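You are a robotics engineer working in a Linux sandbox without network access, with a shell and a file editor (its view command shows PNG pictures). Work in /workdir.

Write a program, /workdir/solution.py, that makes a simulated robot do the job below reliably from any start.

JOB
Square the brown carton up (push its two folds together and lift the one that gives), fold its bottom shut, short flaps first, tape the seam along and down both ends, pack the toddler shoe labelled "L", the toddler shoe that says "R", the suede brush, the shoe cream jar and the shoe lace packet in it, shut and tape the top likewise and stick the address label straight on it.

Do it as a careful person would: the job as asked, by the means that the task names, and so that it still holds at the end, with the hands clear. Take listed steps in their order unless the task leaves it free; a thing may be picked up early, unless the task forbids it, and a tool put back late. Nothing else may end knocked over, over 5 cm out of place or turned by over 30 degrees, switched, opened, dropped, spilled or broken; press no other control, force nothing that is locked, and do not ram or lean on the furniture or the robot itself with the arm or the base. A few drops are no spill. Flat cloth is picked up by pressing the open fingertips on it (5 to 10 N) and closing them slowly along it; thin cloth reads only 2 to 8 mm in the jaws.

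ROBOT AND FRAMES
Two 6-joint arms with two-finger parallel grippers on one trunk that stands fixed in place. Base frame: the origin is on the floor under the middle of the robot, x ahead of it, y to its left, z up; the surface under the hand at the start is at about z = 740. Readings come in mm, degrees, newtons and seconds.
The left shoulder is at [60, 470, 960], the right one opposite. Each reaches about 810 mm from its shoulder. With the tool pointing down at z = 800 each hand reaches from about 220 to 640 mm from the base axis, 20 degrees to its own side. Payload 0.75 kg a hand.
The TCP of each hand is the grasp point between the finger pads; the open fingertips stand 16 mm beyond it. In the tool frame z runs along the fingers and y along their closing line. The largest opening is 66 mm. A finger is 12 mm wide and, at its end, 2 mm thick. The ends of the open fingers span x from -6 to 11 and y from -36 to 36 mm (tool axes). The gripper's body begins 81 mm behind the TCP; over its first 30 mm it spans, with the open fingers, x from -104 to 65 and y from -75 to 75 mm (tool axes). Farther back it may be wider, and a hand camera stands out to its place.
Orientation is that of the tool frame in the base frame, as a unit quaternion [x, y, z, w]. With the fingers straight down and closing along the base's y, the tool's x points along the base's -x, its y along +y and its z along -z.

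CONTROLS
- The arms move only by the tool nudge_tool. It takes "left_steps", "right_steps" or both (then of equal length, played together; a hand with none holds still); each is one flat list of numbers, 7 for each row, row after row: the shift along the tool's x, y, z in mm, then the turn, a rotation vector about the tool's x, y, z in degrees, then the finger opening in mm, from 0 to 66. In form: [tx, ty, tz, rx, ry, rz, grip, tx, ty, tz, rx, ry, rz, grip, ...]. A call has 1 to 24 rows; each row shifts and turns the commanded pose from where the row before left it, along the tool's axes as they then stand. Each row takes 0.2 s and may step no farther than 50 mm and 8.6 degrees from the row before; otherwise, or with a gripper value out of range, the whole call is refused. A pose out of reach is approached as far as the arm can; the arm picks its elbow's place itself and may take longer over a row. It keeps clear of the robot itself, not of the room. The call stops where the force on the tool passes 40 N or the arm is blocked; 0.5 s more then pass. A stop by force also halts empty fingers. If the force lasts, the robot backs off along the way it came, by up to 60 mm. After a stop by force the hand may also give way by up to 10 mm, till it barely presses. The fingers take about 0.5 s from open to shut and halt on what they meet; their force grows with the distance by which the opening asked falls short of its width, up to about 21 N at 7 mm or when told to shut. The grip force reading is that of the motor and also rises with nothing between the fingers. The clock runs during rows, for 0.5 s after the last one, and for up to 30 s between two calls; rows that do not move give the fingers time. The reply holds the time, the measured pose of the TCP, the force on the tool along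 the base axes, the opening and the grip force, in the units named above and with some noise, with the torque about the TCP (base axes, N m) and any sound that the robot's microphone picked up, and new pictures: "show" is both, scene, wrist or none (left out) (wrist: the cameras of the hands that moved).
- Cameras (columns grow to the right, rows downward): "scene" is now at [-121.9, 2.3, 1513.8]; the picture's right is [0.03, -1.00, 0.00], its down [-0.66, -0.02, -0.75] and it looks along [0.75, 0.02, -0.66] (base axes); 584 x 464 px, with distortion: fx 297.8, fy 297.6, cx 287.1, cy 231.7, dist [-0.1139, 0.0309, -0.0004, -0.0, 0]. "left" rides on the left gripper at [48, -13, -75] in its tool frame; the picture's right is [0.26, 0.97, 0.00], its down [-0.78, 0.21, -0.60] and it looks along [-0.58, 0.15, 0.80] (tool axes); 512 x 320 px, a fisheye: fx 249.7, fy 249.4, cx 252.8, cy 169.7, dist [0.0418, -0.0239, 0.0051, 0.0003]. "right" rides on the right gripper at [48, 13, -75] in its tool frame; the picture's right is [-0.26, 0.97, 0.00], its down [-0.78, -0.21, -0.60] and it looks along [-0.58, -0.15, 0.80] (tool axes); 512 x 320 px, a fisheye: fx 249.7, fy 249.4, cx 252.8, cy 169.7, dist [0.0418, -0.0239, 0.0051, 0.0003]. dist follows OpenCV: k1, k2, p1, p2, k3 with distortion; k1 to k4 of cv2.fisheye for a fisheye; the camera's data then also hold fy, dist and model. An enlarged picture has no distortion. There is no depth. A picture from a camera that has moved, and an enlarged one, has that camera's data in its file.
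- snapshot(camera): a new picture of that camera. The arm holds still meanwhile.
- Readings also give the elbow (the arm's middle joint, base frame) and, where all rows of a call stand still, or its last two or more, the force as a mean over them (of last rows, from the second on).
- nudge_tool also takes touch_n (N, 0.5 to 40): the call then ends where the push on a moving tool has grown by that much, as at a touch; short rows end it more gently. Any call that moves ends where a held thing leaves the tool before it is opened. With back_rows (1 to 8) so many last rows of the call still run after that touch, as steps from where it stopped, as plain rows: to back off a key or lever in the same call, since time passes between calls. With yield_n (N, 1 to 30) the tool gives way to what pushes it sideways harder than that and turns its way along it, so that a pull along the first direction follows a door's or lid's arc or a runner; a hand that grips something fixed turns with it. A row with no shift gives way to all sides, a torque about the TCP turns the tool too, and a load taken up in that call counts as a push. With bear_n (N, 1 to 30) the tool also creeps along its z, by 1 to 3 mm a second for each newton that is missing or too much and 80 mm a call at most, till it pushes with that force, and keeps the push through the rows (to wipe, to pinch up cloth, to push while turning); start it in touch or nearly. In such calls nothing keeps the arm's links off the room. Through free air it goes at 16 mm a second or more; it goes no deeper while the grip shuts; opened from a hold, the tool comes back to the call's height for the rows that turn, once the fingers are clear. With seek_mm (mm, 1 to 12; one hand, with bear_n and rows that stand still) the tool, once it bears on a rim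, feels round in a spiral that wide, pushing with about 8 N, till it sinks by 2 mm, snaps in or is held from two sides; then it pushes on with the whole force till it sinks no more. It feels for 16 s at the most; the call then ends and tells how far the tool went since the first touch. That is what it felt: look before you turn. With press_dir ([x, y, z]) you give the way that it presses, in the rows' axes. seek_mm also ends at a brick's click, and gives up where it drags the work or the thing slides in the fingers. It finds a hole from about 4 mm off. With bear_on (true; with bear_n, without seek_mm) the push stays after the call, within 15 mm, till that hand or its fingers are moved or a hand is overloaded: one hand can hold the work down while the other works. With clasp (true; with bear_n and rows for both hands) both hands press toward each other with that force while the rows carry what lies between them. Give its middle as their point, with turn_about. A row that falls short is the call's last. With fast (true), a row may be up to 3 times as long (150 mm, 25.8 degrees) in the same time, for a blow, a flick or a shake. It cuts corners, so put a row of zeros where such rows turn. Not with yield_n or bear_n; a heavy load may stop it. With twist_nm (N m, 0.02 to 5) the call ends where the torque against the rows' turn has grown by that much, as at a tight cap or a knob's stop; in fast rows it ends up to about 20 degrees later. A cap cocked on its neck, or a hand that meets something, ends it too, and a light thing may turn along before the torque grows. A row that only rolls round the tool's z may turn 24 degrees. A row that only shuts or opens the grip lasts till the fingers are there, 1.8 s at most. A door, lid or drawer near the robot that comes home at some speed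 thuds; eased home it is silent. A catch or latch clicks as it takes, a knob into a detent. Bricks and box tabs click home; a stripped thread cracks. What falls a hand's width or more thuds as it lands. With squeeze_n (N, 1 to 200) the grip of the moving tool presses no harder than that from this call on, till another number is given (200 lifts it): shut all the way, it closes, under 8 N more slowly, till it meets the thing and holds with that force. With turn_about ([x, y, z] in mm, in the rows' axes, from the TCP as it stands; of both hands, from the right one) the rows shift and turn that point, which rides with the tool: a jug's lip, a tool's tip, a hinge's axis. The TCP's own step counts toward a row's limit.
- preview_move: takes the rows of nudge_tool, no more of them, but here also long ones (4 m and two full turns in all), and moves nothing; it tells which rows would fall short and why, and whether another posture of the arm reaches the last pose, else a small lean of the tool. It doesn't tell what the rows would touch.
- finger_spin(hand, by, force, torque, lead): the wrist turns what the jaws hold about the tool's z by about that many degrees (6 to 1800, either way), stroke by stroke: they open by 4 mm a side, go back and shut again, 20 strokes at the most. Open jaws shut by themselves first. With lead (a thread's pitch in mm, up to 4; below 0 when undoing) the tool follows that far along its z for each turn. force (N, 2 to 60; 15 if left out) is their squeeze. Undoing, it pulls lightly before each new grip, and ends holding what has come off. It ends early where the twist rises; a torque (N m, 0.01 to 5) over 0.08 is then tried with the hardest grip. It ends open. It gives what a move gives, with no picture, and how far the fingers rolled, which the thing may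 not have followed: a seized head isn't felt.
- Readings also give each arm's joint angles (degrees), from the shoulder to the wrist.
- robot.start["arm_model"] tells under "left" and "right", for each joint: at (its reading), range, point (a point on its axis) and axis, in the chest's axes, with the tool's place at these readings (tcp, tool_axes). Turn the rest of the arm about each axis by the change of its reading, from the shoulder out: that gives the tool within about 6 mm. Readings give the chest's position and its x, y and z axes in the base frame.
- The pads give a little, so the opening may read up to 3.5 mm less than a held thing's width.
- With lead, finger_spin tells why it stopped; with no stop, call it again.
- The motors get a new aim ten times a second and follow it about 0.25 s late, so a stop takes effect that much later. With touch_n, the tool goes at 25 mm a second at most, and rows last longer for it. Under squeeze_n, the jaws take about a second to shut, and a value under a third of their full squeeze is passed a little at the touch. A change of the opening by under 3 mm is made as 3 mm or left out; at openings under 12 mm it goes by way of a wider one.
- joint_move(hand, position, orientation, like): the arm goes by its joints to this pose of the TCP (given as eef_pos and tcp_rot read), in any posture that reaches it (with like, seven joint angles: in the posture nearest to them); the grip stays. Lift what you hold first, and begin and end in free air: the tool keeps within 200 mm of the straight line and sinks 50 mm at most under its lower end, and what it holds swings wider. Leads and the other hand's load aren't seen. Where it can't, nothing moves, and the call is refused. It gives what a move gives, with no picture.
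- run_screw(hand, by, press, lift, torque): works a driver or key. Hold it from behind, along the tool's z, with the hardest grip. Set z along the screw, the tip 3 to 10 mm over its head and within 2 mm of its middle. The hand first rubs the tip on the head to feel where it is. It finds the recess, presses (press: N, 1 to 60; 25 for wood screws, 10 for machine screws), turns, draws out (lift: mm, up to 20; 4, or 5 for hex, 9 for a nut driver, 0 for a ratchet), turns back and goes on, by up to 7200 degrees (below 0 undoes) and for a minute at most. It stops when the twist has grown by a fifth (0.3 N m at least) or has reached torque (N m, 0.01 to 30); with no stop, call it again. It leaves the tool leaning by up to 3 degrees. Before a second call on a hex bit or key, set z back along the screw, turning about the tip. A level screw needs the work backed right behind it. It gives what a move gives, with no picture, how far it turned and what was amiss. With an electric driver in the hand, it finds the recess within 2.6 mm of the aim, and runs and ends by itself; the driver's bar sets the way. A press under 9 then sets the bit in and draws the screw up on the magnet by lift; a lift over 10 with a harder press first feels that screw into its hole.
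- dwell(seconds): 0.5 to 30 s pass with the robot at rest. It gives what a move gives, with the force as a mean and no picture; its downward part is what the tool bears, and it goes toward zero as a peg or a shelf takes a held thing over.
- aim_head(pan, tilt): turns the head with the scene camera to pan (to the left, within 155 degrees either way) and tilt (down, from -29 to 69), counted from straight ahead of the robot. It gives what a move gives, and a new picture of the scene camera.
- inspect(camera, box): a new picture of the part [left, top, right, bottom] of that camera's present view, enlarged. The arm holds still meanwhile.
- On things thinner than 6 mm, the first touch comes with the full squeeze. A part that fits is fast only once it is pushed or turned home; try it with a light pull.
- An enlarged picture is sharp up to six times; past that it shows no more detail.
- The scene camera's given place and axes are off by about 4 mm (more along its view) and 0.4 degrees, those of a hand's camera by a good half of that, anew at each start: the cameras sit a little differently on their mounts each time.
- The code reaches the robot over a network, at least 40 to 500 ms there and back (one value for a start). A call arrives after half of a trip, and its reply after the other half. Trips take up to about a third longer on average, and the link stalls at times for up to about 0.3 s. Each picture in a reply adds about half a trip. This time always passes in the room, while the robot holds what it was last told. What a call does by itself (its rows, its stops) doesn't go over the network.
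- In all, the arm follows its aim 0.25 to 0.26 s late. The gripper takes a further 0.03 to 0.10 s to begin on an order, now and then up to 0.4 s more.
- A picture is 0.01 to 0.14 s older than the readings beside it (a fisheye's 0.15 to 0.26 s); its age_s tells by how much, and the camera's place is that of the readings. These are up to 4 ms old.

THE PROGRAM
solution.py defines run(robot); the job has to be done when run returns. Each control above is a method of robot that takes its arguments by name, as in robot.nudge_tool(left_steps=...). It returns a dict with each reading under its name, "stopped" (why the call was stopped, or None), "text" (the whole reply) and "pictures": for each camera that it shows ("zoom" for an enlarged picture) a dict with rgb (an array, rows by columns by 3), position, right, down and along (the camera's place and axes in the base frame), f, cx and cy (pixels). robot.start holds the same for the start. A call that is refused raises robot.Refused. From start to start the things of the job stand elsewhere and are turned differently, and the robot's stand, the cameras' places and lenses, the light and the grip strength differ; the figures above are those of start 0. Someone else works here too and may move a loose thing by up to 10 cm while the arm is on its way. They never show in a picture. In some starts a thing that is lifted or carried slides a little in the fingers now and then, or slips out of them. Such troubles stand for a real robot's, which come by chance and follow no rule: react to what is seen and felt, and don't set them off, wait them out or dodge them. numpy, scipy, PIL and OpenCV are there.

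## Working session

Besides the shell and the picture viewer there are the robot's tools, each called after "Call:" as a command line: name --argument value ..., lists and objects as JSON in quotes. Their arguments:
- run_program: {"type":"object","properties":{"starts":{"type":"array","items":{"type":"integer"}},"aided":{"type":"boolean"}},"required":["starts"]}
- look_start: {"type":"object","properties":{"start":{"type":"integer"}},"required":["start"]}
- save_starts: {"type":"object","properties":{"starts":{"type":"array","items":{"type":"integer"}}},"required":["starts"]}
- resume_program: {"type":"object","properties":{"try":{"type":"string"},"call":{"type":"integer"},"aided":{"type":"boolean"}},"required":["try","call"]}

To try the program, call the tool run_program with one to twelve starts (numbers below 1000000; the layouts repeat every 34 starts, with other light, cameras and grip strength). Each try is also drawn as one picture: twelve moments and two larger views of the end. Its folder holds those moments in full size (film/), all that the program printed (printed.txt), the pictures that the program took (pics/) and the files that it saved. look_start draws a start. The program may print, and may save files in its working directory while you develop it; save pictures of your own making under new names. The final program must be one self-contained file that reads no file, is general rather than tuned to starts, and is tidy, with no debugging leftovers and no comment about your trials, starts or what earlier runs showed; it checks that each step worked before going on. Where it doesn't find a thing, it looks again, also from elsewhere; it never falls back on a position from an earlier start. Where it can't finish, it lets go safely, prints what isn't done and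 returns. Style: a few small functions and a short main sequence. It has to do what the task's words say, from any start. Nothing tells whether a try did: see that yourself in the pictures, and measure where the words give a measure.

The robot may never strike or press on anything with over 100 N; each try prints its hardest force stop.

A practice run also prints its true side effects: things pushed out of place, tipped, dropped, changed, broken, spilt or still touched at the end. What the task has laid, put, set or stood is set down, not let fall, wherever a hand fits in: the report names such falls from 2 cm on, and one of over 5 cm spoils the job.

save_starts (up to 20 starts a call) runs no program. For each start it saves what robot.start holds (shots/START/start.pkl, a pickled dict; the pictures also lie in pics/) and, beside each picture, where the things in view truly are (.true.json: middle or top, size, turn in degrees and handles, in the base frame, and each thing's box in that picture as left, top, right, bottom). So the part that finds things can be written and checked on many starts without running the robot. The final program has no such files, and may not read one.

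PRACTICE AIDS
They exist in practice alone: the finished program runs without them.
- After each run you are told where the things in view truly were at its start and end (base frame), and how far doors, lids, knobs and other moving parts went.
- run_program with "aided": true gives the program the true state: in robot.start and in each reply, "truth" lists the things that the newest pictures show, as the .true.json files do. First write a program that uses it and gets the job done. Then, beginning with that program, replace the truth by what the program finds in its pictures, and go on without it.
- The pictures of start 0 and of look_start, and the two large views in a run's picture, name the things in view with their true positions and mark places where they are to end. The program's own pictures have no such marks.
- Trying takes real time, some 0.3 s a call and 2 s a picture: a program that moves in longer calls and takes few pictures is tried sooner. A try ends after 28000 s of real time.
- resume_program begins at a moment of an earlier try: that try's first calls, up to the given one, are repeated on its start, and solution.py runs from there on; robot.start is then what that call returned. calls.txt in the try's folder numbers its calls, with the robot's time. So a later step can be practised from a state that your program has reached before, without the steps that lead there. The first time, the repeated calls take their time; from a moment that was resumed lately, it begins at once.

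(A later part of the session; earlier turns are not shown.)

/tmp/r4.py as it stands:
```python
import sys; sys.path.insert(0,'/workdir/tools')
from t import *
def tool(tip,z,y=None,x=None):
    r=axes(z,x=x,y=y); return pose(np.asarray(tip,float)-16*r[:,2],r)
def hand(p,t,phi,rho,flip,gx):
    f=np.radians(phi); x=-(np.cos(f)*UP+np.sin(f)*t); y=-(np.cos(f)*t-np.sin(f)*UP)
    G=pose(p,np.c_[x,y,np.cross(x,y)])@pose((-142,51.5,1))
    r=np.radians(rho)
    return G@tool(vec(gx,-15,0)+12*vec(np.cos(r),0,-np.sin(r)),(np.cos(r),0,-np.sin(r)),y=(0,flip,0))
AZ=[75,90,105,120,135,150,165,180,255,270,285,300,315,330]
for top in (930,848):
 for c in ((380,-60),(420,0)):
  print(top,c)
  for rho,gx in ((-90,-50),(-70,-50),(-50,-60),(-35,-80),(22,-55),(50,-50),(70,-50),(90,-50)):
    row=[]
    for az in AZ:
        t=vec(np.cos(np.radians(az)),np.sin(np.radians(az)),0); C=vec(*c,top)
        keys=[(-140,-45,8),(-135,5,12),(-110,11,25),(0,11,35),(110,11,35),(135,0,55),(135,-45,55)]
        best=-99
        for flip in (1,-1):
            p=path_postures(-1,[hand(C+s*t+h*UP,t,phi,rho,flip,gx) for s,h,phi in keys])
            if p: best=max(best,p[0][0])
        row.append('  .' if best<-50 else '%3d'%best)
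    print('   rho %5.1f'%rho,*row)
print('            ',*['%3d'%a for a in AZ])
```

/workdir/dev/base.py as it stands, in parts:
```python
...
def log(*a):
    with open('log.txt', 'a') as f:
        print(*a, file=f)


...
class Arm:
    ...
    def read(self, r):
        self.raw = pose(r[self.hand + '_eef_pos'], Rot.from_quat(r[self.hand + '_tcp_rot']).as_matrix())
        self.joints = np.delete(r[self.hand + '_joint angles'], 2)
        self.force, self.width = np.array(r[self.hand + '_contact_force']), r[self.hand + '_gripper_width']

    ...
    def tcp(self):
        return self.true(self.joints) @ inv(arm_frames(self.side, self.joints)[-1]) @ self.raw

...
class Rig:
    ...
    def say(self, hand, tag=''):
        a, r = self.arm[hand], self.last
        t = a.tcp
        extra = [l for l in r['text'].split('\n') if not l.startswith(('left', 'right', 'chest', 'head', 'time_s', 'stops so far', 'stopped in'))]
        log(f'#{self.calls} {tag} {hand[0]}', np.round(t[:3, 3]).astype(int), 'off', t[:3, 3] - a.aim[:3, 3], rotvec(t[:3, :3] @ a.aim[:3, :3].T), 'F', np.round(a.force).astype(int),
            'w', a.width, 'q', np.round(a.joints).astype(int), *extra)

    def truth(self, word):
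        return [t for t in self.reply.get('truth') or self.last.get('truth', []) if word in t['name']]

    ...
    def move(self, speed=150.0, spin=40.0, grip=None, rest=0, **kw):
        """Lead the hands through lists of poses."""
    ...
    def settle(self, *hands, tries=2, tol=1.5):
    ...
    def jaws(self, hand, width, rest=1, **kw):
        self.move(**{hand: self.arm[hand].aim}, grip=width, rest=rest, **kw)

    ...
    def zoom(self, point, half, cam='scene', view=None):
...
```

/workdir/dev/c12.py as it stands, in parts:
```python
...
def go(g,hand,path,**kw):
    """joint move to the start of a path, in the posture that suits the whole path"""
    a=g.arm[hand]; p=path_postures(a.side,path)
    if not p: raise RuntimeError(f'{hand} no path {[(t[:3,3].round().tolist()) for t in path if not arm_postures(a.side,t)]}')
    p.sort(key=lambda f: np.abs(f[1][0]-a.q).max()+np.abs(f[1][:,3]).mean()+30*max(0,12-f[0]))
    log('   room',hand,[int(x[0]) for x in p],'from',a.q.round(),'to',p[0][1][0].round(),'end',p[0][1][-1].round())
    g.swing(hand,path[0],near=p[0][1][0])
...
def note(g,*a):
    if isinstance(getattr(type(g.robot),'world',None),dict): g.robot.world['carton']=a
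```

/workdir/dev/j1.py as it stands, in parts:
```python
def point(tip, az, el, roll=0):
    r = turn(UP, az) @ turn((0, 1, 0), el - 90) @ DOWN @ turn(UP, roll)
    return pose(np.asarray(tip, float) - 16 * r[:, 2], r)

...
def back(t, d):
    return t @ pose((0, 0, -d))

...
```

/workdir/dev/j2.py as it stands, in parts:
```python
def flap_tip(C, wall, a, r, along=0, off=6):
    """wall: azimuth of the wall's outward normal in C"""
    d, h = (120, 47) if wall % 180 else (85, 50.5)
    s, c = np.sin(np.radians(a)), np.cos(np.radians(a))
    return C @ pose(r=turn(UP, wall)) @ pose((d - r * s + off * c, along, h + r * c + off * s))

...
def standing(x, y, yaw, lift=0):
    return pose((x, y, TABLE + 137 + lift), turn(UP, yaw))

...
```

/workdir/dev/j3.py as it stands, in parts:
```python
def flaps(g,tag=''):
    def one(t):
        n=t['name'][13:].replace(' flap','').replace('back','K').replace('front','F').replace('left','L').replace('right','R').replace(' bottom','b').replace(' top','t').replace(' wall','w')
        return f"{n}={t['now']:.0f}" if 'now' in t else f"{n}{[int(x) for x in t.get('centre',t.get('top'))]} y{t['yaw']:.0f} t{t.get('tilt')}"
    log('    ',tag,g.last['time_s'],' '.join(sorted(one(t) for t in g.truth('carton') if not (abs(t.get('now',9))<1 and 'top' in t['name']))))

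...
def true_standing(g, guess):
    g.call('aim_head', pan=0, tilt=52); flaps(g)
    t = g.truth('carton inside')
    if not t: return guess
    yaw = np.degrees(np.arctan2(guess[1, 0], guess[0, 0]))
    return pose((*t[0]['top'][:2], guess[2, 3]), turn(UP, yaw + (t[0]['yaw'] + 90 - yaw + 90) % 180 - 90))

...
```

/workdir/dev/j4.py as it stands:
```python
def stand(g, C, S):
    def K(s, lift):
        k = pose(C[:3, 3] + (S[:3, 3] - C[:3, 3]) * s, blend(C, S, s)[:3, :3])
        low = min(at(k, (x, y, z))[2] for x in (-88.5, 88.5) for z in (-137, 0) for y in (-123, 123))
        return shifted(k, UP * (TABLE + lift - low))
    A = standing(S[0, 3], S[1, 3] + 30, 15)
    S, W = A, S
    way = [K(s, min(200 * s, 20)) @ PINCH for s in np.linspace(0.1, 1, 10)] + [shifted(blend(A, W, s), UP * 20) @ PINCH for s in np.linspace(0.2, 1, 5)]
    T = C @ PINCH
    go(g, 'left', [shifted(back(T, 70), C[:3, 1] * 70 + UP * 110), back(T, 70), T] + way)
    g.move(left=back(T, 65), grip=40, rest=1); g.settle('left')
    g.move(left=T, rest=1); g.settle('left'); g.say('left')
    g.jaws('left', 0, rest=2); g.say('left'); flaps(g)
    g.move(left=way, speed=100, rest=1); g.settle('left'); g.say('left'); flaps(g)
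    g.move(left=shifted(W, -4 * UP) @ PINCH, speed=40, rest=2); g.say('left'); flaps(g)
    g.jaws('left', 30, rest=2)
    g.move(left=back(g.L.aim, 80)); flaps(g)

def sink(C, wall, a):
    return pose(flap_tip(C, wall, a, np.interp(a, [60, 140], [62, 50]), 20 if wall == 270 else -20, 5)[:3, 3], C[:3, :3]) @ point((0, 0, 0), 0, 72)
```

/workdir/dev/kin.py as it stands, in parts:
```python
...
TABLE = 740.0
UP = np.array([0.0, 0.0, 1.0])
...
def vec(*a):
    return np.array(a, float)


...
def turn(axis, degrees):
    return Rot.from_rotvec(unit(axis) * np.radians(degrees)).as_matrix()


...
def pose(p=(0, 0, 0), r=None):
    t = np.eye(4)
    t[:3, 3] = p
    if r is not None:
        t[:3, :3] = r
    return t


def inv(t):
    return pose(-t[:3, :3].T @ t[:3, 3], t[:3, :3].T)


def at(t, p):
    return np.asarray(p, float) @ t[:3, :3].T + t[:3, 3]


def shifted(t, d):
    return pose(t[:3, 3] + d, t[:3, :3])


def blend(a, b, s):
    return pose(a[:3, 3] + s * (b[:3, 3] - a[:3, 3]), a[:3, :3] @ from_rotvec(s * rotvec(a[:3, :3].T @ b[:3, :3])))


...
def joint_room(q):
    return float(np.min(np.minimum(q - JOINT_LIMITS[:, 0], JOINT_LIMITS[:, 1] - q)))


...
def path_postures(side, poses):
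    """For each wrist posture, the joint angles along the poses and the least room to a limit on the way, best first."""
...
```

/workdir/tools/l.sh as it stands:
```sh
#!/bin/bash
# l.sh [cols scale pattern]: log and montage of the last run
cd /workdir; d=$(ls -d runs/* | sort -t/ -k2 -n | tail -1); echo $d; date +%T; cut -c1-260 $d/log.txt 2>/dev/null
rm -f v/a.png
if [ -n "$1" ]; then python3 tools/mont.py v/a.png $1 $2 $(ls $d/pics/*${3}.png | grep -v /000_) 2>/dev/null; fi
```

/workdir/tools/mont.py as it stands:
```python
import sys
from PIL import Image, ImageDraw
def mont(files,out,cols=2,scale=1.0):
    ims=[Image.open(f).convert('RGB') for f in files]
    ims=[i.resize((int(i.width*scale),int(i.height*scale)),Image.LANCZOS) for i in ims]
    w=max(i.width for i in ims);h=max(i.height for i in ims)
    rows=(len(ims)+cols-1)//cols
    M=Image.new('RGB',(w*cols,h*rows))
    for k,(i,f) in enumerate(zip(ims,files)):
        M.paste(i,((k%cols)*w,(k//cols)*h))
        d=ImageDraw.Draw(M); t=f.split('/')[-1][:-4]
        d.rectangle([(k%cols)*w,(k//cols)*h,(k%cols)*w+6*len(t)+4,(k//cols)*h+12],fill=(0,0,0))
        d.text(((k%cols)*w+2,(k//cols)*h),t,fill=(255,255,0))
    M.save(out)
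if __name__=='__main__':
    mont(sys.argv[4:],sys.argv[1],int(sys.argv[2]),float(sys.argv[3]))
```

```bash
cd /workdir; tools/l.sh 2 1 zoom | grep -v room
```

```text
runs/038_start12
23:04:41
      216.8 Fb=-1 Ft=1 Kb=-1 Kw=92 Lb=118 Lw=88 Rb=95 Rw=88 [330, -76, 876] y-33 t90 inside[377, -3, 921] y-33 tNone
#110  r [ 398 -115 1024] off [-1.4  1.7 17.3] [ 2.2 -1.4  0.2] F [ 2  1 15] w 0.0 q [  26   12  118  110   60 -134]
      223.8 Fb=0 Ft=1 Kb=-1 Kw=92 Lb=119 Lw=88 Rb=95 Rw=88 [330, -76, 876] y-33 t90 inside[377, -3, 921] y-33 tNone
#111  r [ 409  -97 1022] off [-1.7  0.7 17.3] [ 1.9 -1.3  0.6] F [-9 -4 12] w 0.0 q [  28   15  113  110   58 -133]
      226.1 Fb=14 Kb=-1 Kw=92 Lb=119 Lw=88 Rb=95 Rw=88 [330, -76, 876] y-33 t90 inside[378, -3, 921] y-33 tNone
#112  r [ 422  -78 1013] off [-1.   2.3 16.6] [ 2.1 -0.2 -0. ] F [-4  0 12] w 0.0 q [  30   17  108  104   52 -125]
      228.0 Fb=30 Kb=-1 Kw=92 Lb=119 Lw=88 Rb=95 Rw=88 [330, -76, 876] y-33 t90 inside[377, -3, 921] y-33 tNone
#113  r [432 -62 992] off [-1.   3.2  9.5] [1.4 0.3 0.1] F [-5  0  8] w 0.0 q [  31   20  102   96   48 -118]
      229.8 Fb=52 Ft=5 Kb=-1 Kw=92 Lb=120 Lw=88 Rb=93 Rw=88 [327, -81, 876] y-33 t90 inside[374, -9, 921] y-33 tNone
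      235.2 Fb=54 Kb=-1 Kw=92 Lb=98 Lw=88 Rb=86 Rw=88 [326, -83, 876] y-33 t90 inside[373, -10, 921] y-33 tNone
#117  r [449 -38 937] off [ 2.3  5.3 23.3] [ 2.5 -0.8 -0.4] F [-5 -4 17] w 0.0 q [ 36  28  90  66  39 -90]
      240.1 Fb=90 Kb=-1 Kt=5 Kw=92 Lb=90 Rb=95 Rw=88 [333, -75, 876] y-34 t90 inside[382, -3, 921] y-34 tNone
      242.5 Fb=50 Kb=-1 Kw=92 Lb=89 Lw=88 Rb=88 Rw=88 [329, -81, 876] y-34 t90 inside[378, -9, 921] y-34 tNone
== mark one call 118 t 242.5
      243.9 Fb=50 Kb=-1 Kw=92 Lb=89 Lw=88 Rb=88 Rw=88 [329, -81, 876] y-34 t90 inside[378, -9, 921] y-34 tNone
#123  r [396 -64 946] off [ 5.4  5.4 23.7] [ 2.5 -1.9 -0.5] F [ 2  1 20] w 0.0 q [ 39  17 103  60  35 -84]
      251.9 Fb=90 Kb=-1 Kw=92 Lb=90 Lw=88 Rb=90 Rw=88 [333, -76, 876] y-34 t90 inside[382, -4, 921] y-34 tNone
      253.3 Fb=90 Kb=-1 Kw=92 Lb=90 Lw=88 Rb=90 Rw=88 [333, -76, 876] y-34 t90 inside[382, -4, 921] y-34 tNone
#129  l [ 391   35 1007] off [5.2 3.3 3.3] [ 0.2 -0.5  0.2] F [0 2 4] w 66.0 q [  52   18   82    6   48 -161]
      261.3 Fb=90 Ft=11 Kb=4 Kw=92 Lb=90 Lw=88 Rb=90 Rw=88 [323, -91, 875] y-34 t90 inside[372, -20, 920] y-34 tNone
#130  l [360  30 975] off [10.1  5.9  3.4] [ 0.1 -0.9  0.6] F [ 9 -3  5] w 66.0 q [  59   14   97  -10   30 -144]
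      264.1 Fb=90 Kb=7 Kw=92 Lb=90 Lw=88 Rb=90 Rt=2 Rw=88 [316, -108, 872] y-31 t89 inside[360, -34, 919] y-31 tNone
#131 STOP stopped in row 10 (left hand): the force on the tool passed its limit at 41 N (the reading l [352  20 969] off [11.3 -4.  45.7] [-4.1 -2.7 -0.1] F [0 3 3] w 66.0 q [  66   15  100  -43   29 -118]
#131  l [352  20 969] off [0. 0. 0.] [0. 0. 0.] F [0 3 3] w 66.0 q [  66   15  100  -43   29 -118]
      267.1 Fb=90 Kb=14 Kw=92 Lb=90 Lw=88 Rb=90 Rt=1 Rw=88 [312, -112, 872] y-31 t89 inside[356, -38, 919] y-31 tNone
#132  l [352  20 970] off [0.8 0.3 0.9] [-0.   0.1  0.1] F [2 2 3] w 66.0 q [  66   15  100  -43   29 -118]
      268.9 Fb=52 Kb=12 Kt=-3 Kw=92 Lb=89 Lw=88 Rb=86 Rw=88 [311, -114, 872] y-32 t89 inside[355, -41, 919] y-32 tNone
== mark end call 134 t 270.7
```

```bash
cd /workdir
sed -i '/^def Lfold/,$d' dev/j6.py; cat > dev/j7.py <<'E'
def left_fold(W, a, press, over=20):
    tip = flap_tip(W, 0, a, 86.4, 45, 2)[:3, 3] + UP * (8 - press)
    return pose(tip, W[:3, :3]) @ point((0, 0, 0), 190, np.interp(a, [15, 90], [10, 22]), 180) @ pose((0, 0, over))

def main(g):
    W = true_standing(g, standing(370, 0, 58)); note(g, W)
    R = lambda a, dz=0: pose(flap_tip(W, 180, a, 58, 45, 5)[:3, 3] + UP * dz, W[:3, :3]) @ point((0, 0, 0), 25, 45)
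    E = lambda a, p=14: left_fold(W, a, p)
    go(g, 'left', [shifted(back(E(0), 90), UP * 50), E(0, -15)] + [E(a) for a in range(0, 91, 10)])
    g.move(left=E(0, -15), right=R(40, 15), grip=0); g.settle('right', 'left')
    g.move(right=[R(a) for a in range(40, 91, 10)] + [R(90, -10)], speed=45, rest=1, show='scene'); g.say('right'); flaps(g)
    g.move(left=E(0), speed=20, rest=1, show='scene'); g.say('left'); flaps(g)
    for A in ((5, 10, 15, 22, 30), (38, 45, 60), (75, 90)):
        g.move(left=[E(a) for a in A], speed=35, rest=1, show='scene'); g.say('left'); flaps(g)
    g.move(right=back(shifted(g.R.aim, UP * 40), 60), rest=1, show='scene'); g.say('left'); flaps(g)
    g.zoom(W[:3, 3] + UP * 50, 200)
E
python3 tools/b.py dev/c12.py,dev/j1.py,dev/j2.py,dev/j3.py,dev/j4.py,dev/j5.py,dev/j6.py,dev/j7.py 38 one
```

```text
SWEEP left [ 416.  159. 1070.] {'up+y': (15, 'finger', np.float64(0.6)), 'up+x': (-2, 'finger', np.float64(0.6))}
dry ok
room left [31, 10] from [ 64.   3.  88.  -4.  54. -62.] to [16. 24. 85. 78. 94. 69.] end [39. 34. 93. 80. 65. 58.]
038_start12 call 118
```

```bash
cd /workdir; sed -i "s/    go(g, 'left', \[shifted(back(E(0), 90)/    g.move(left=shifted(g.L.aim, vec(30, 200, 30)))\n&/" dev/j7.py; python3 tools/b.py dev/c12.py,dev/j1.py,dev/j2.py,dev/j3.py,dev/j4.py,dev/j5.py,dev/j6.py,dev/j7.py 38 one
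```

```text
dry ok
room left [31, 10] from [ 35. -22. 108.  14.  62. -94.] to [16. 24. 85. 78. 94. 69.] end [39. 34. 93. 80. 65. 58.]
038_start12 call 118
```

Call:
resume_program --try "038_start12" --call 118 --aided true

```text
start 12: the program ran to its end; ended at 272 s after 14 calls; force stops 0; side effects: pc carton front bottom is still touched; pc carton back bottom is still touched; picture: runs/039_start12/film.png
truly, at the start (base frame, mm): brown carton middle [441.0, 100.0, 742.0], turned -90.0 degrees; toddler shoe middle [371.0, 385.0, 762.0], turned 0.0 degrees; brown carton inside top [396.0, 100.0, 828.0], turned -90.0 degrees; toddler shoe middle [669.0, 396.0, 762.0], turned -71.0 degrees; suede brush middle [504.0, 267.0, 754.0], turned -34.0 degrees; shoe cream jar middle [558.0, 453.0, 759.0], turned -73.0 degrees; shoe lace packet middle [606.0, 263.0, 751.0], turned -88.0 degrees; address label middle [511.0, -450.0, 815.0], turned -90.0 degrees; brown carton back bottom flap middle [347.0, -70.0, 752.0], turned to 0.0 degrees (shut 90.0, open 0.0); brown carton back wall middle [441.0, -70.0, 752.0], turned to 178.0 degrees (shut 90.0, open 0.0); brown carton front bottom flap middle [347.0, 100.0, 742.0], turned to 0.0 degrees (shut 90.0, open 0.0); brown carton back top flap middle [535.0, -70.0, 752.0], turned to 0.0 degrees (shut 90.0, open 0.0); brown carton left bottom flap middle [351.0, 135.0, 749.0], turned to 0.0 degrees (shut 90.0, open 0.0); brown carton left wall middle [441.0, 135.0, 749.0], turned to 2.0 degrees (shut 90.0, open 0.0); red tape gun middle [455.0, -298.0, 769.0], turned 5.0 degrees; brown carton front top flap middle [535.0, 100.0, 742.0], turned to 0.0 degrees (shut 90.0, open 0.0)
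truly, at the end (base frame, mm): brown carton middle [332.0, -79.0, 876.0], turned -34.0 degrees; toddler shoe middle [371.0, 385.0, 762.0], turned 0.0 degrees; brown carton inside top [381.0, -7.0, 921.0], turned -34.0 degrees; toddler shoe middle [669.0, 396.0, 762.0], turned -71.0 degrees; suede brush middle [504.0, 268.0, 754.0], turned -34.0 degrees; shoe cream jar middle [558.0, 453.0, 759.0], turned -73.0 degrees; shoe lace packet middle [610.0, 263.0, 751.0], turned -82.0 degrees; address label middle [511.0, -450.0, 815.0], turned -90.0 degrees; brown carton left bottom flap middle [317.0, 34.0, 923.0], turned to 90.0 degrees (shut 90.0, open 0.0); brown carton front bottom flap middle [356.0, -43.0, 927.0], turned to 90.3 degrees (shut 90.0, open 0.0); brown carton back bottom flap middle [411.0, 26.0, 927.0], turned to 89.9 degrees (shut 90.0, open 0.0); brown carton left wall middle [282.0, 60.0, 876.0], turned to 87.7 degrees (shut 90.0, open 0.0); brown carton right bottom flap middle [450.0, -51.0, 923.0], turned to 90.0 degrees (shut 90.0, open 0.0); brown carton back wall middle [435.0, 62.0, 876.0], turned to 92.3 degrees (shut 90.0, open 0.0); brown carton right wall middle [484.0, -77.0, 876.0], turned to 87.7 degrees (shut 90.0, open 0.0); brown carton left top flap middle [283.0, 60.0, 786.0], turned to 0.0 degrees (shut 90.0, open 0.0)
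truly, parts that move: brown carton back bottom flap turns from 90 (shut) to 0 (open) degrees: 0 at the start, -1.2 to 89.9 on the way, 89.9 at the end; brown carton back wall turns from 90 (shut) to 0 (open) degrees: 178 at the start, 92.2 to 178 on the way, 92.3 at the end; brown carton front bottom flap turns from 90 (shut) to 0 (open) degrees: 0 at the start, -1.2 to 90.3 on the way, 90.3 at the end; brown carton back top flap turns from 90 (shut) to 0 (open) degrees: 0 at the start, -1 to 4.8 on the way, 4.8 at the end; brown carton left bottom flap turns from 90 (shut) to 0 (open) degrees: 0 at the start, 0 to 119.8 on the way, 90 at the end; brown carton left wall turns from 90 (shut) to 0 (open) degrees: 2 at the start, 2 to 87.8 on the way, 87.7 at the end; brown carton front top flap turns from 90 (shut) to 0 (open) degrees: 0 at the start, -2.8 to 6.1 on the way, -2.8 at the end; brown carton right bottom flap turns from 90 (shut) to 0 (open) degrees: 94.6 at the start, 85.9 to 95.2 on the way, 90 at the end
```

```bash
cd /workdir; tools/l.sh 2 1 zoom | grep -v room
```

```text
runs/039_start12
23:08:00
      243.9 Fb=50 Kb=-1 Kw=92 Lb=89 Lw=88 Rb=88 Rw=88 [329, -81, 876] y-34 t90 inside[378, -9, 921] y-34 tNone
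#125  r [401 -66 946] off [ 3.   1.6 12. ] [ 1.4 -0.9 -0.4] F [ 2  1 15] w 0.0 q [ 38  18 101  57  37 -81]
      257.4 Fb=90 Kb=-1 Kw=92 Lb=90 Rb=90 Rw=88 [334, -76, 876] y-34 t90 inside[382, -4, 921] y-34 tNone
#126  l [ 389   83 1023] off [ 1.4 -1.8 15.4] [-1.2 -0.3  0.2] F [-1  2 13] w 0.0 q [28 27 92 82 79 62]
      260.1 Fb=90 Kb=-1 Kw=92 Lb=90 Rb=90 Rw=88 [333, -77, 876] y-34 t90 inside[382, -5, 921] y-34 tNone
#127  l [ 365   47 1014] off [ 1.3 -2.  17.3] [-2.   0.2  0.4] F [ 2 -2 12] w 0.0 q [34 27 93 84 73 62]
      263.2 Fb=90 Ft=3 Kb=26 Kw=92 Lb=90 Lw=88 Rb=90 Rw=88 [331, -80, 876] y-34 t90 inside[380, -8, 921] y-34 tNone
#128  l [346  21 971] off [ 0.8 -1.3  6. ] [-0.8  0.2  0.6] F [ 2 -3  7] w 0.0 q [38 29 94 82 66 61]
      265.9 Fb=90 Ft=-3 Kb=66 Kw=92 Lb=90 Lw=88 Rb=90 Rw=88 [336, -73, 876] y-34 t90 inside[385, -1, 921] y-34 tNone
#129  l [337  10 935] off [-1.  -1.9 12.7] [-1.3  0.5  0.4] F [-4  6 14] w 0.0 q [41 32 95 80 62 60]
      268.6 Fb=90 Kb=90 Kw=92 Lb=90 Lw=88 Rb=90 Rw=88 [333, -78, 876] y-34 t90 inside[381, -6, 921] y-34 tNone
#130  l [337   9 935] off [-1.7 -2.3 12.9] [-1.3  0.4  0.3] F [-6  5 14] w 0.0 q [41 32 95 80 62 60]
      270.5 Fb=90 Kb=90 Kw=92 Lb=90 Lw=88 Rb=90 Rw=88 [332, -78, 876] y-34 t90 inside[381, -6, 921] y-34 tNone
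== mark end call 132 t 272.3
```

View /workdir/v/a.png

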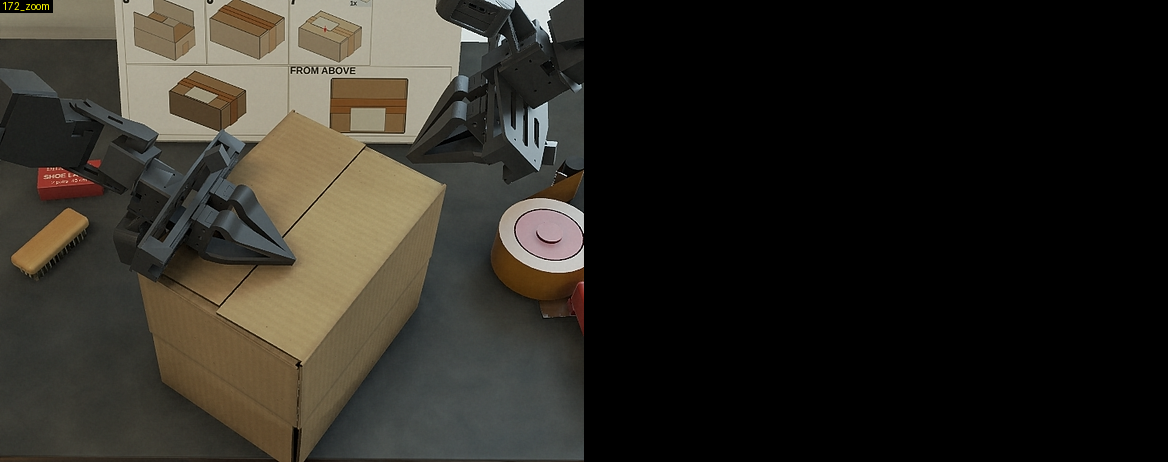

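```bash
cd /workdir
cat > /tmp/r5.py <<'E'
exec(open('/tmp/r4.py').read().split('AZ=')[0])
AZ=[120,130,140,150,160,170,180]
for top in (930,848):
 for c in ((375,-5),(375,-50),(420,-30)):
  print(top,c)
  for rho,gx in ((0,-55),(22,-55),(35,-45),(47,-45),(60,-45),(75,-45)):
    row=[]
    for az in AZ:
        t=vec(np.cos(np.radians(az)),np.sin(np.radians(az)),0); C=vec(*c,top)
        keys=[(-140,-45,8),(-135,5,12),(-110,11,25),(0,11,35),(110,11,35),(135,0,55),(135,-45,55),(135,-55,35)]
        p=path_postures(-1,[hand(C+s*t+h*UP,t,phi,rho,1,gx) for s,h,phi in keys])
        row.append('  .' if not p else '%3d'%p[0][0])
    print('   rho %5.1f'%rho,*row)
print('            ',*['%3d'%a for a in AZ])
E
python3 /tmp/r5.py; ls runs/010_start12/pics runs/011_start12/pics | grep png | tr '\n' ' '
```

```text
930 (375, -5)
   rho   0.0   .   .   .   .   .   .   .
   rho  22.0   .   .   .   .   .   .   .
   rho  35.0   .   .   .   . -34   .   .
   rho  47.0   .   .   . -40 -44 -49 -54
   rho  60.0   .   . -52 -57 -60 -67 -78
   rho  75.0   .  -4  24  25  -2 -57 -30
930 (375, -50)
   rho   0.0   .   .   .   .   .   .   .
   rho  22.0   .   .   .   .   .   .   .
   rho  35.0   .   .   . -34 -39 -43   .
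   rho  47.0   .   . -44 -45 -49 -53 -56
   rho  60.0   .   1 -59 -62 -64 -70 -78
   rho  75.0   . -102  11  20 -75 -56 -38
930 (420, -30)
   rho   0.0   .   .   .   .   .   .   .
   rho  22.0   .   .   .   .   .   .   .
   rho  35.0   .   .   . -29 -36   .   .
   rho  47.0   .   . -38 -39 -46 -51   .
   rho  60.0   .   . -54 -57 -62 -72  -9
   rho  75.0   . -104   2  26 -67 -43 -25
848 (375, -5)
   rho   0.0   .   .   .   .   .   .   .
   rho  22.0   .   .   .   . -33   .   .
   rho  35.0   .   .   . -40 -45 -52 -59
   rho  47.0   .   .   . -53 -57 -66 -76
   rho  60.0   .   . -67 -75  25  14 -11
   rho  75.0   .   9 -88 -76 -61 -43 -21
848 (375, -50)
   rho   0.0   .   .   .   .   .   .   .
   rho  22.0   .   .   . -35 -41 -46 -50
   rho  35.0   .   .   . -46 -52 -58 -64
   rho  47.0   .   . -57 -60 -64 -72 -80
   rho  60.0   . -67 -14 -82  31 -27 -31
   rho  75.0   5   0 -84 -73 -59 -42 -20
848 (420, -30)
   rho   0.0   .   .   .   .   .   .   .
   rho  22.0   .   .   .   . -37   .   .
   rho  35.0   .   .   . -40 -48 -55   .
   rho  47.0   .   . -51 -54 -61 -71 -82
   rho  60.0   .   1 -70 -12  33   2 -45
   rho  75.0   .  -3 -83 -69 -52 -31  -6
             120 130 140 150 160 170 180
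000_left.png 000_right.png 000_scene.png 003_scene.png 012_right.png 013_zoom.png 017_right.png 018_zoom.png 027_zoom.png 037_zoom.png 041_zoom.png 044_zoom.png 
```

```bash
cd /workdir; python3 tools/mont.py v/a.png 3 0.9 runs/010_start12/pics/013_zoom.png runs/010_start12/pics/018_zoom.png runs/011_start12/pics/027_zoom.png runs/005_start7/pics/015_right.png runs/005_start7/pics/021_right.png runs/005_start7/pics/025_right.png
```

```text
(no output)
```

View /workdir/v/a.png

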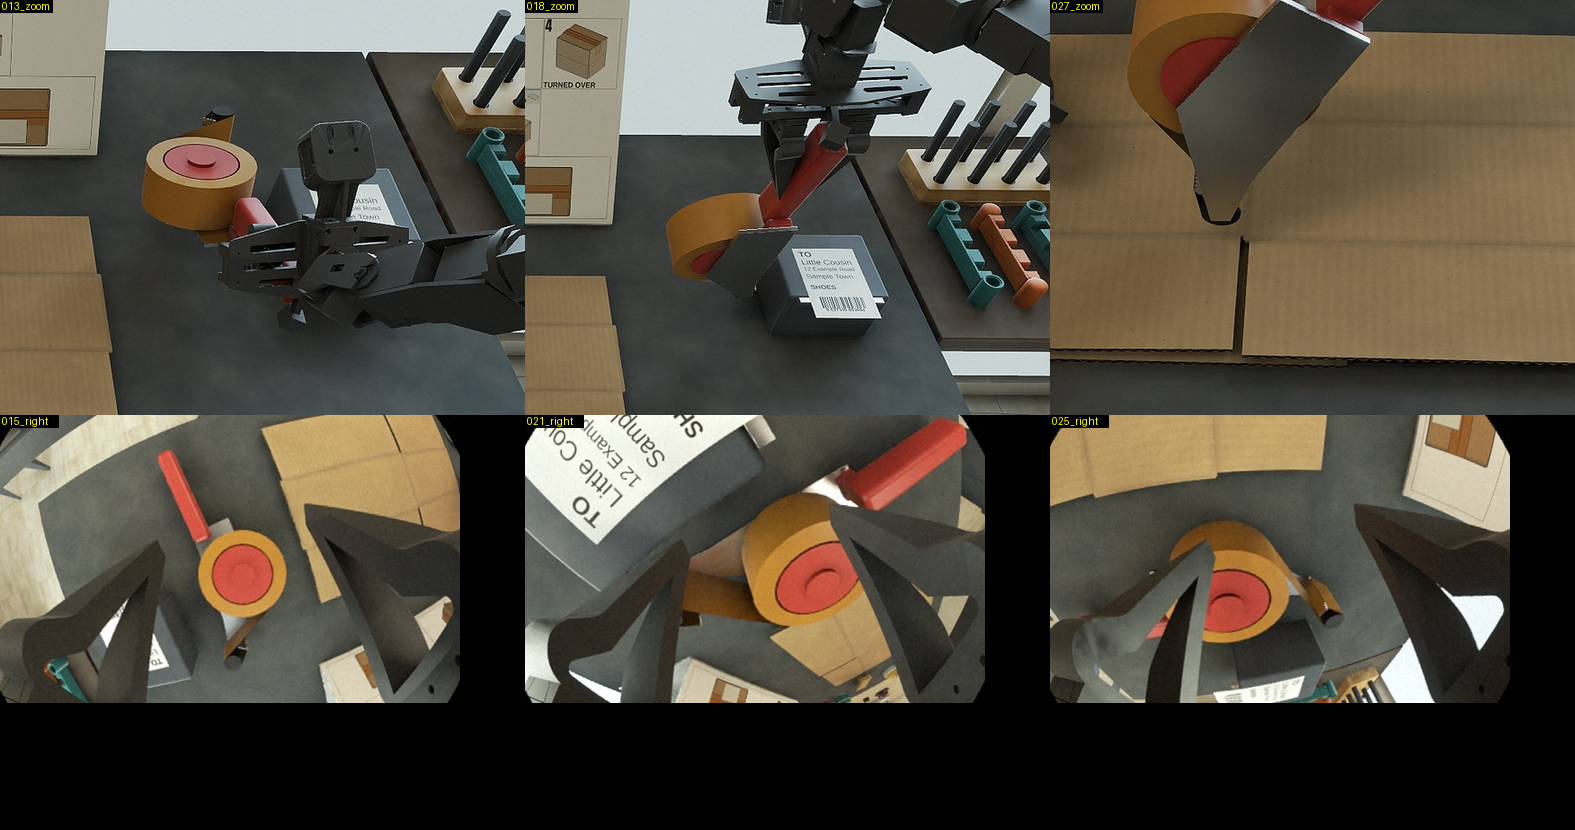

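```bash
cd /workdir; cat > /tmp/r5.py <<'E'
exec(open('/tmp/r4.py').read().split('AZ=')[0])
AZ=[130,140,150,160,170,180]
keys=np.array([(-150,-45,14),(-135,0,14),(-120,11,25),(0,11,35),(120,11,50),(135,0,55),(135,-50,55),(135,-55,35)],float)
K=np.concatenate([np.linspace(a,b,8,endpoint=False) for a,b in zip(keys,keys[1:])])
for top in (930,848):
 for c in ((375,-5),(375,-50)):
  print(top,c,'(q3min,min|q5|,room)')
  for rho,gx in ((22,-55),(35,-45),(47,-45),(60,-45),(75,-45),(90,-45)):
    row=[]
    for az in AZ:
        t=vec(np.cos(np.radians(az)),np.sin(np.radians(az)),0); C=vec(*c,top)
        p=path_postures(-1,[hand(C+s*t+h*UP,t,phi,rho,1,gx) for s,h,phi in K])
        if not p: row.append('%12s'%'.'); continue
        q=max((x[1] for x in p),key=joint_room)
        row.append('%12s'%('%d,%d,%d'%(q[:,2].min(),abs(q[:,4]).min(),joint_room(q))))
    print('   rho %3d'%rho,*row)
print('          ',*['%12d'%a for a in AZ])
E
python3 /tmp/r5.py
```

```text
930 (375, -5) (q3min,min|q5|,room)
   rho  22            .            .            .            .            .            .
   rho  35            .            .            .    45,56,-34    29,50,-39            .
   rho  47            .            .    53,37,-40    63,37,-45    52,32,-50    35,25,-55
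   rho  60            .    43,14,-51    73,20,-56    77,17,-60    66,12,-69     52,6,-79
   rho  75     35,10,15     67,1,-97     88,3,-88     87,6,-76    76,11,-57    62,16,-30
   rho  90     61,27,12    82,25,-71    99,26,-56    93,29,-38    81,33,-16      66,38,8
930 (375, -50) (q3min,min|q5|,room)
   rho  22            .            .            .     29,74,-4            .            .
   rho  35            .            .    53,53,-35    58,52,-40    48,47,-44    32,41,-45
   rho  47            .     41,33,-3    71,36,-45    72,34,-50    63,29,-54    50,24,-57
   rho  60     27,14,15    65,13,-58    87,18,-62    84,14,-65    74,10,-72     62,5,-80
   rho  75      61,5,18     83,3,-93    100,5,-84     93,8,-73    83,12,-56    70,17,-29
   rho  90      78,27,3    95,27,-67   108,28,-53    98,31,-36    87,35,-14     74,40,10
848 (375, -5) (q3min,min|q5|,room)
   rho  22            .            .            .     44,64,-2    30,58,-41            .
   rho  35            .            .     41,41,-3    66,42,-46    56,36,-53    44,29,-60
   rho  47            .            .    63,23,-53    78,23,-58    69,18,-68    57,11,-78
   rho  60            .     53,0,-37     80,6,-73     89,3,-83     79,2,-78     67,8,-59
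   rho  75      45,20,9     73,17,-4    93,18,-76    96,21,-61    85,25,-43    71,32,-21
   rho  90     65,42,10     86,40,-3   102,41,-48    98,44,-31    85,48,-13      71,55,6
848 (375, -50) (q3min,min|q5|,room)
   rho  22            .            .      35,59,0     59,59,-4    50,53,-47    39,47,-51
   rho  35            .            .    64,38,-46    76,38,-52    68,33,-59    58,27,-65
   rho  47            .     53,18,-2    80,22,-60    86,20,-65    78,15,-73     68,9,-82
   rho  60      43,8,12     72,4,-73     93,3,-80      95,0,46     86,4,-76    75,11,-58
   rho  75     67,20,12    88,19,-84   105,21,-73   102,24,-59    92,29,-42    79,35,-20
   rho  90      82,44,6    99,43,-59   114,44,-45   103,47,-30    92,52,-12      78,58,7
                    130          140          150          160          170          180
```

```bash
cd /workdir; sed -i 's/rho,1,gx/rho,-1,gx/; s/(22,-55),//' /tmp/r5.py; python3 /tmp/r5.py
```

```text
930 (375, -5) (q3min,min|q5|,room)
   rho  35            .            .            .     45,56,37     29,50,27            .
   rho  47            .            .     53,37,30     63,37,44     52,32,41     35,25,32
   rho  60            .     43,14,22     73,20,37     77,17,49     66,12,44      52,6,35
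   rho  75     35,10,15      67,1,30      88,3,42      87,6,51     76,11,43     62,16,35
   rho  90     61,27,23     82,25,34     99,26,43     93,29,47     81,33,39     66,38,31
930 (375, -50) (q3min,min|q5|,room)
   rho  35            .            .     53,53,32     58,52,46     48,47,43     32,41,30
   rho  47            .     41,33,24     71,36,39     72,34,52     63,29,47     50,24,40
   rho  60     27,14,15     65,13,33     87,18,45     84,14,56     74,10,49      62,5,39
   rho  75      61,5,27      83,3,39     100,5,49      93,8,55     83,12,44     70,17,33
   rho  90     78,27,32     95,27,41    108,28,50     98,31,49     87,35,39     74,40,30
848 (375, -5) (q3min,min|q5|,room)
   rho  35            .            .     41,41,15     66,42,31     56,36,36     44,29,29
   rho  47            .            .     63,23,24     78,23,37     69,18,40     57,11,33
   rho  60            .      53,0,17      80,6,30      89,3,40      79,2,40      67,8,33
   rho  75      45,20,9     73,17,23     93,18,33     96,21,41     85,25,38     71,32,30
   rho  90     65,42,15     86,40,25    102,41,33     98,44,38     85,48,32     71,55,24
848 (375, -50) (q3min,min|q5|,room)
   rho  35            .            .     64,38,27     76,38,39     68,33,43     58,27,36
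   rho  47            .     53,18,19     80,22,33     86,20,43     78,15,45      68,9,38
   rho  60      43,8,12      72,4,26      93,3,37      95,0,46      86,4,45     75,11,34
   rho  75     67,20,20     88,19,30    105,21,39    102,24,46     92,29,40     79,35,29
   rho  90     82,44,23     99,43,31    114,44,38    103,47,39     92,52,34     78,58,28
                    130          140          150          160          170          180
```

```bash
cd /workdir; sed -i '/^def main/,$d' dev/j7.py; cat > dev/j8.py <<'E'
RHO = 52
def on_gun(rho=RHO):
    return pose((0, 0, 0)) @ point((-45 + 12 * np.cos(np.radians(rho)), -15, -1 - 12 * np.sin(np.radians(rho))), 0, rho, 180)

def gun_at(W, s, h, phi, t=0):
    c, n = np.cos(np.radians(phi)), np.sin(np.radians(phi))
    x, y = vec(0, -n, -c), vec(0, -c, n)
    return W @ pose((t, s, 54 + h), np.c_[x, y, np.cross(x, y)]) @ pose((-142, 51.5, 1))

def gunrel(g, tag=''):
    for t in g.truth('tape'):
        if 'gun' in t['name']:
            I = inv(g.R.tcp @ inv(on_gun()))
            c, h = at(I, t['centre']), at(I, t['handles'][0])
            log('    gun', tag, t['centre'], t['yaw'], t['tilt'], 'dev', c, h - (-94, -17, 0), 'nose', c + 1.5 * (c - h + (-94, -17, 0)))
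        else: log('    ', t)

def take_gun(g, G, W):
    def tilted(a, yaw):
        k = pose(r=turn(UP, yaw)) @ pose(r=G[:3, :3]) @ pose(r=turn((0, 1, 0), a))
        k = shifted(k, at(G, (-45, -15, 0)) - at(k, (-45, -15, 0)))
        return shifted(k, UP * (TABLE - at(k, (150, 0, -29))[2]))
    T = G @ on_gun()
    up = [tilted(a, 0) @ on_gun() for a in np.linspace(0, 62, 9)]
    end = gun_at(W, -190, 40, 12) @ on_gun()
    mid = shifted(tilted(75, -70) @ on_gun(), vec(0, 0, 30))
    way = [shifted(up[-1], UP * 20), mid, end]
    go(g, 'right', [shifted(T, UP * 90), T] + up + [blend(a, b, s) for a, b in zip(way, way[1:]) for s in (0, .25, .5, .75)])
    g.move(right=shifted(T, UP * 35), grip=45); g.settle('right')
    g.move(right=T, speed=60, rest=1); g.settle('right'); g.say('right')
    g.jaws('right', 0, rest=2, show='scene'); g.say('right'); gunrel(g)
    g.move(right=up, speed=80, spin=25, rest=1, show='scene'); g.say('right'); gunrel(g)
    g.move(right=way, speed=100, spin=30, rest=1, show='scene'); g.settle('right'); g.say('right'); gunrel(g)

def main(g):
    W = true_standing(g, standing(381, -6, 56)); note(g, W)
    g.move(right=shifted(g.R.aim, vec(-20, -120, 20)))
    take_gun(g, pose((455, -298, 769), turn(UP, 5)), W)
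    g.zoom(g.R.tcp[:3, 3] - UP * 80, 200)
E
P=dev/c12.py,dev/j1.py,dev/j2.py,dev/j3.py,dev/j4.py,dev/j5.py,dev/j6.py,dev/j7.py; python3 tools/b.py $P,dev/j8.py 39 end
```

```text
JUMP right [ 30.7   3.6 137.6 -76.6  17.3 -81.1] [ 30.7  10.4 138.6 -98.   17.3 -58.7]
JUMP right [  29.7   18.   136.1 -114.3   16.3  -42. ] [ 28.6  15.1 133.8 -80.4  12.8 -77. ]
JUMP right [ 28.6  15.1 133.8 -80.4  12.8 -77. ] [  27.7   12.9  131.2  -43.8   15.3 -114.5]
JUMP right [  27.7   12.9  131.2  -43.8   15.3 -114.5] [  26.8   11.2  128.2  -23.3   21.  -135.8]
dry ok
room right [1, -46] from [ 18.  -7. 114.  49.  59. -84.] to [ 32.   4. 138. -79.  17. -80.] end [ 25.  10.  79.  33.  54. -62.]
039_start12 call 132
```

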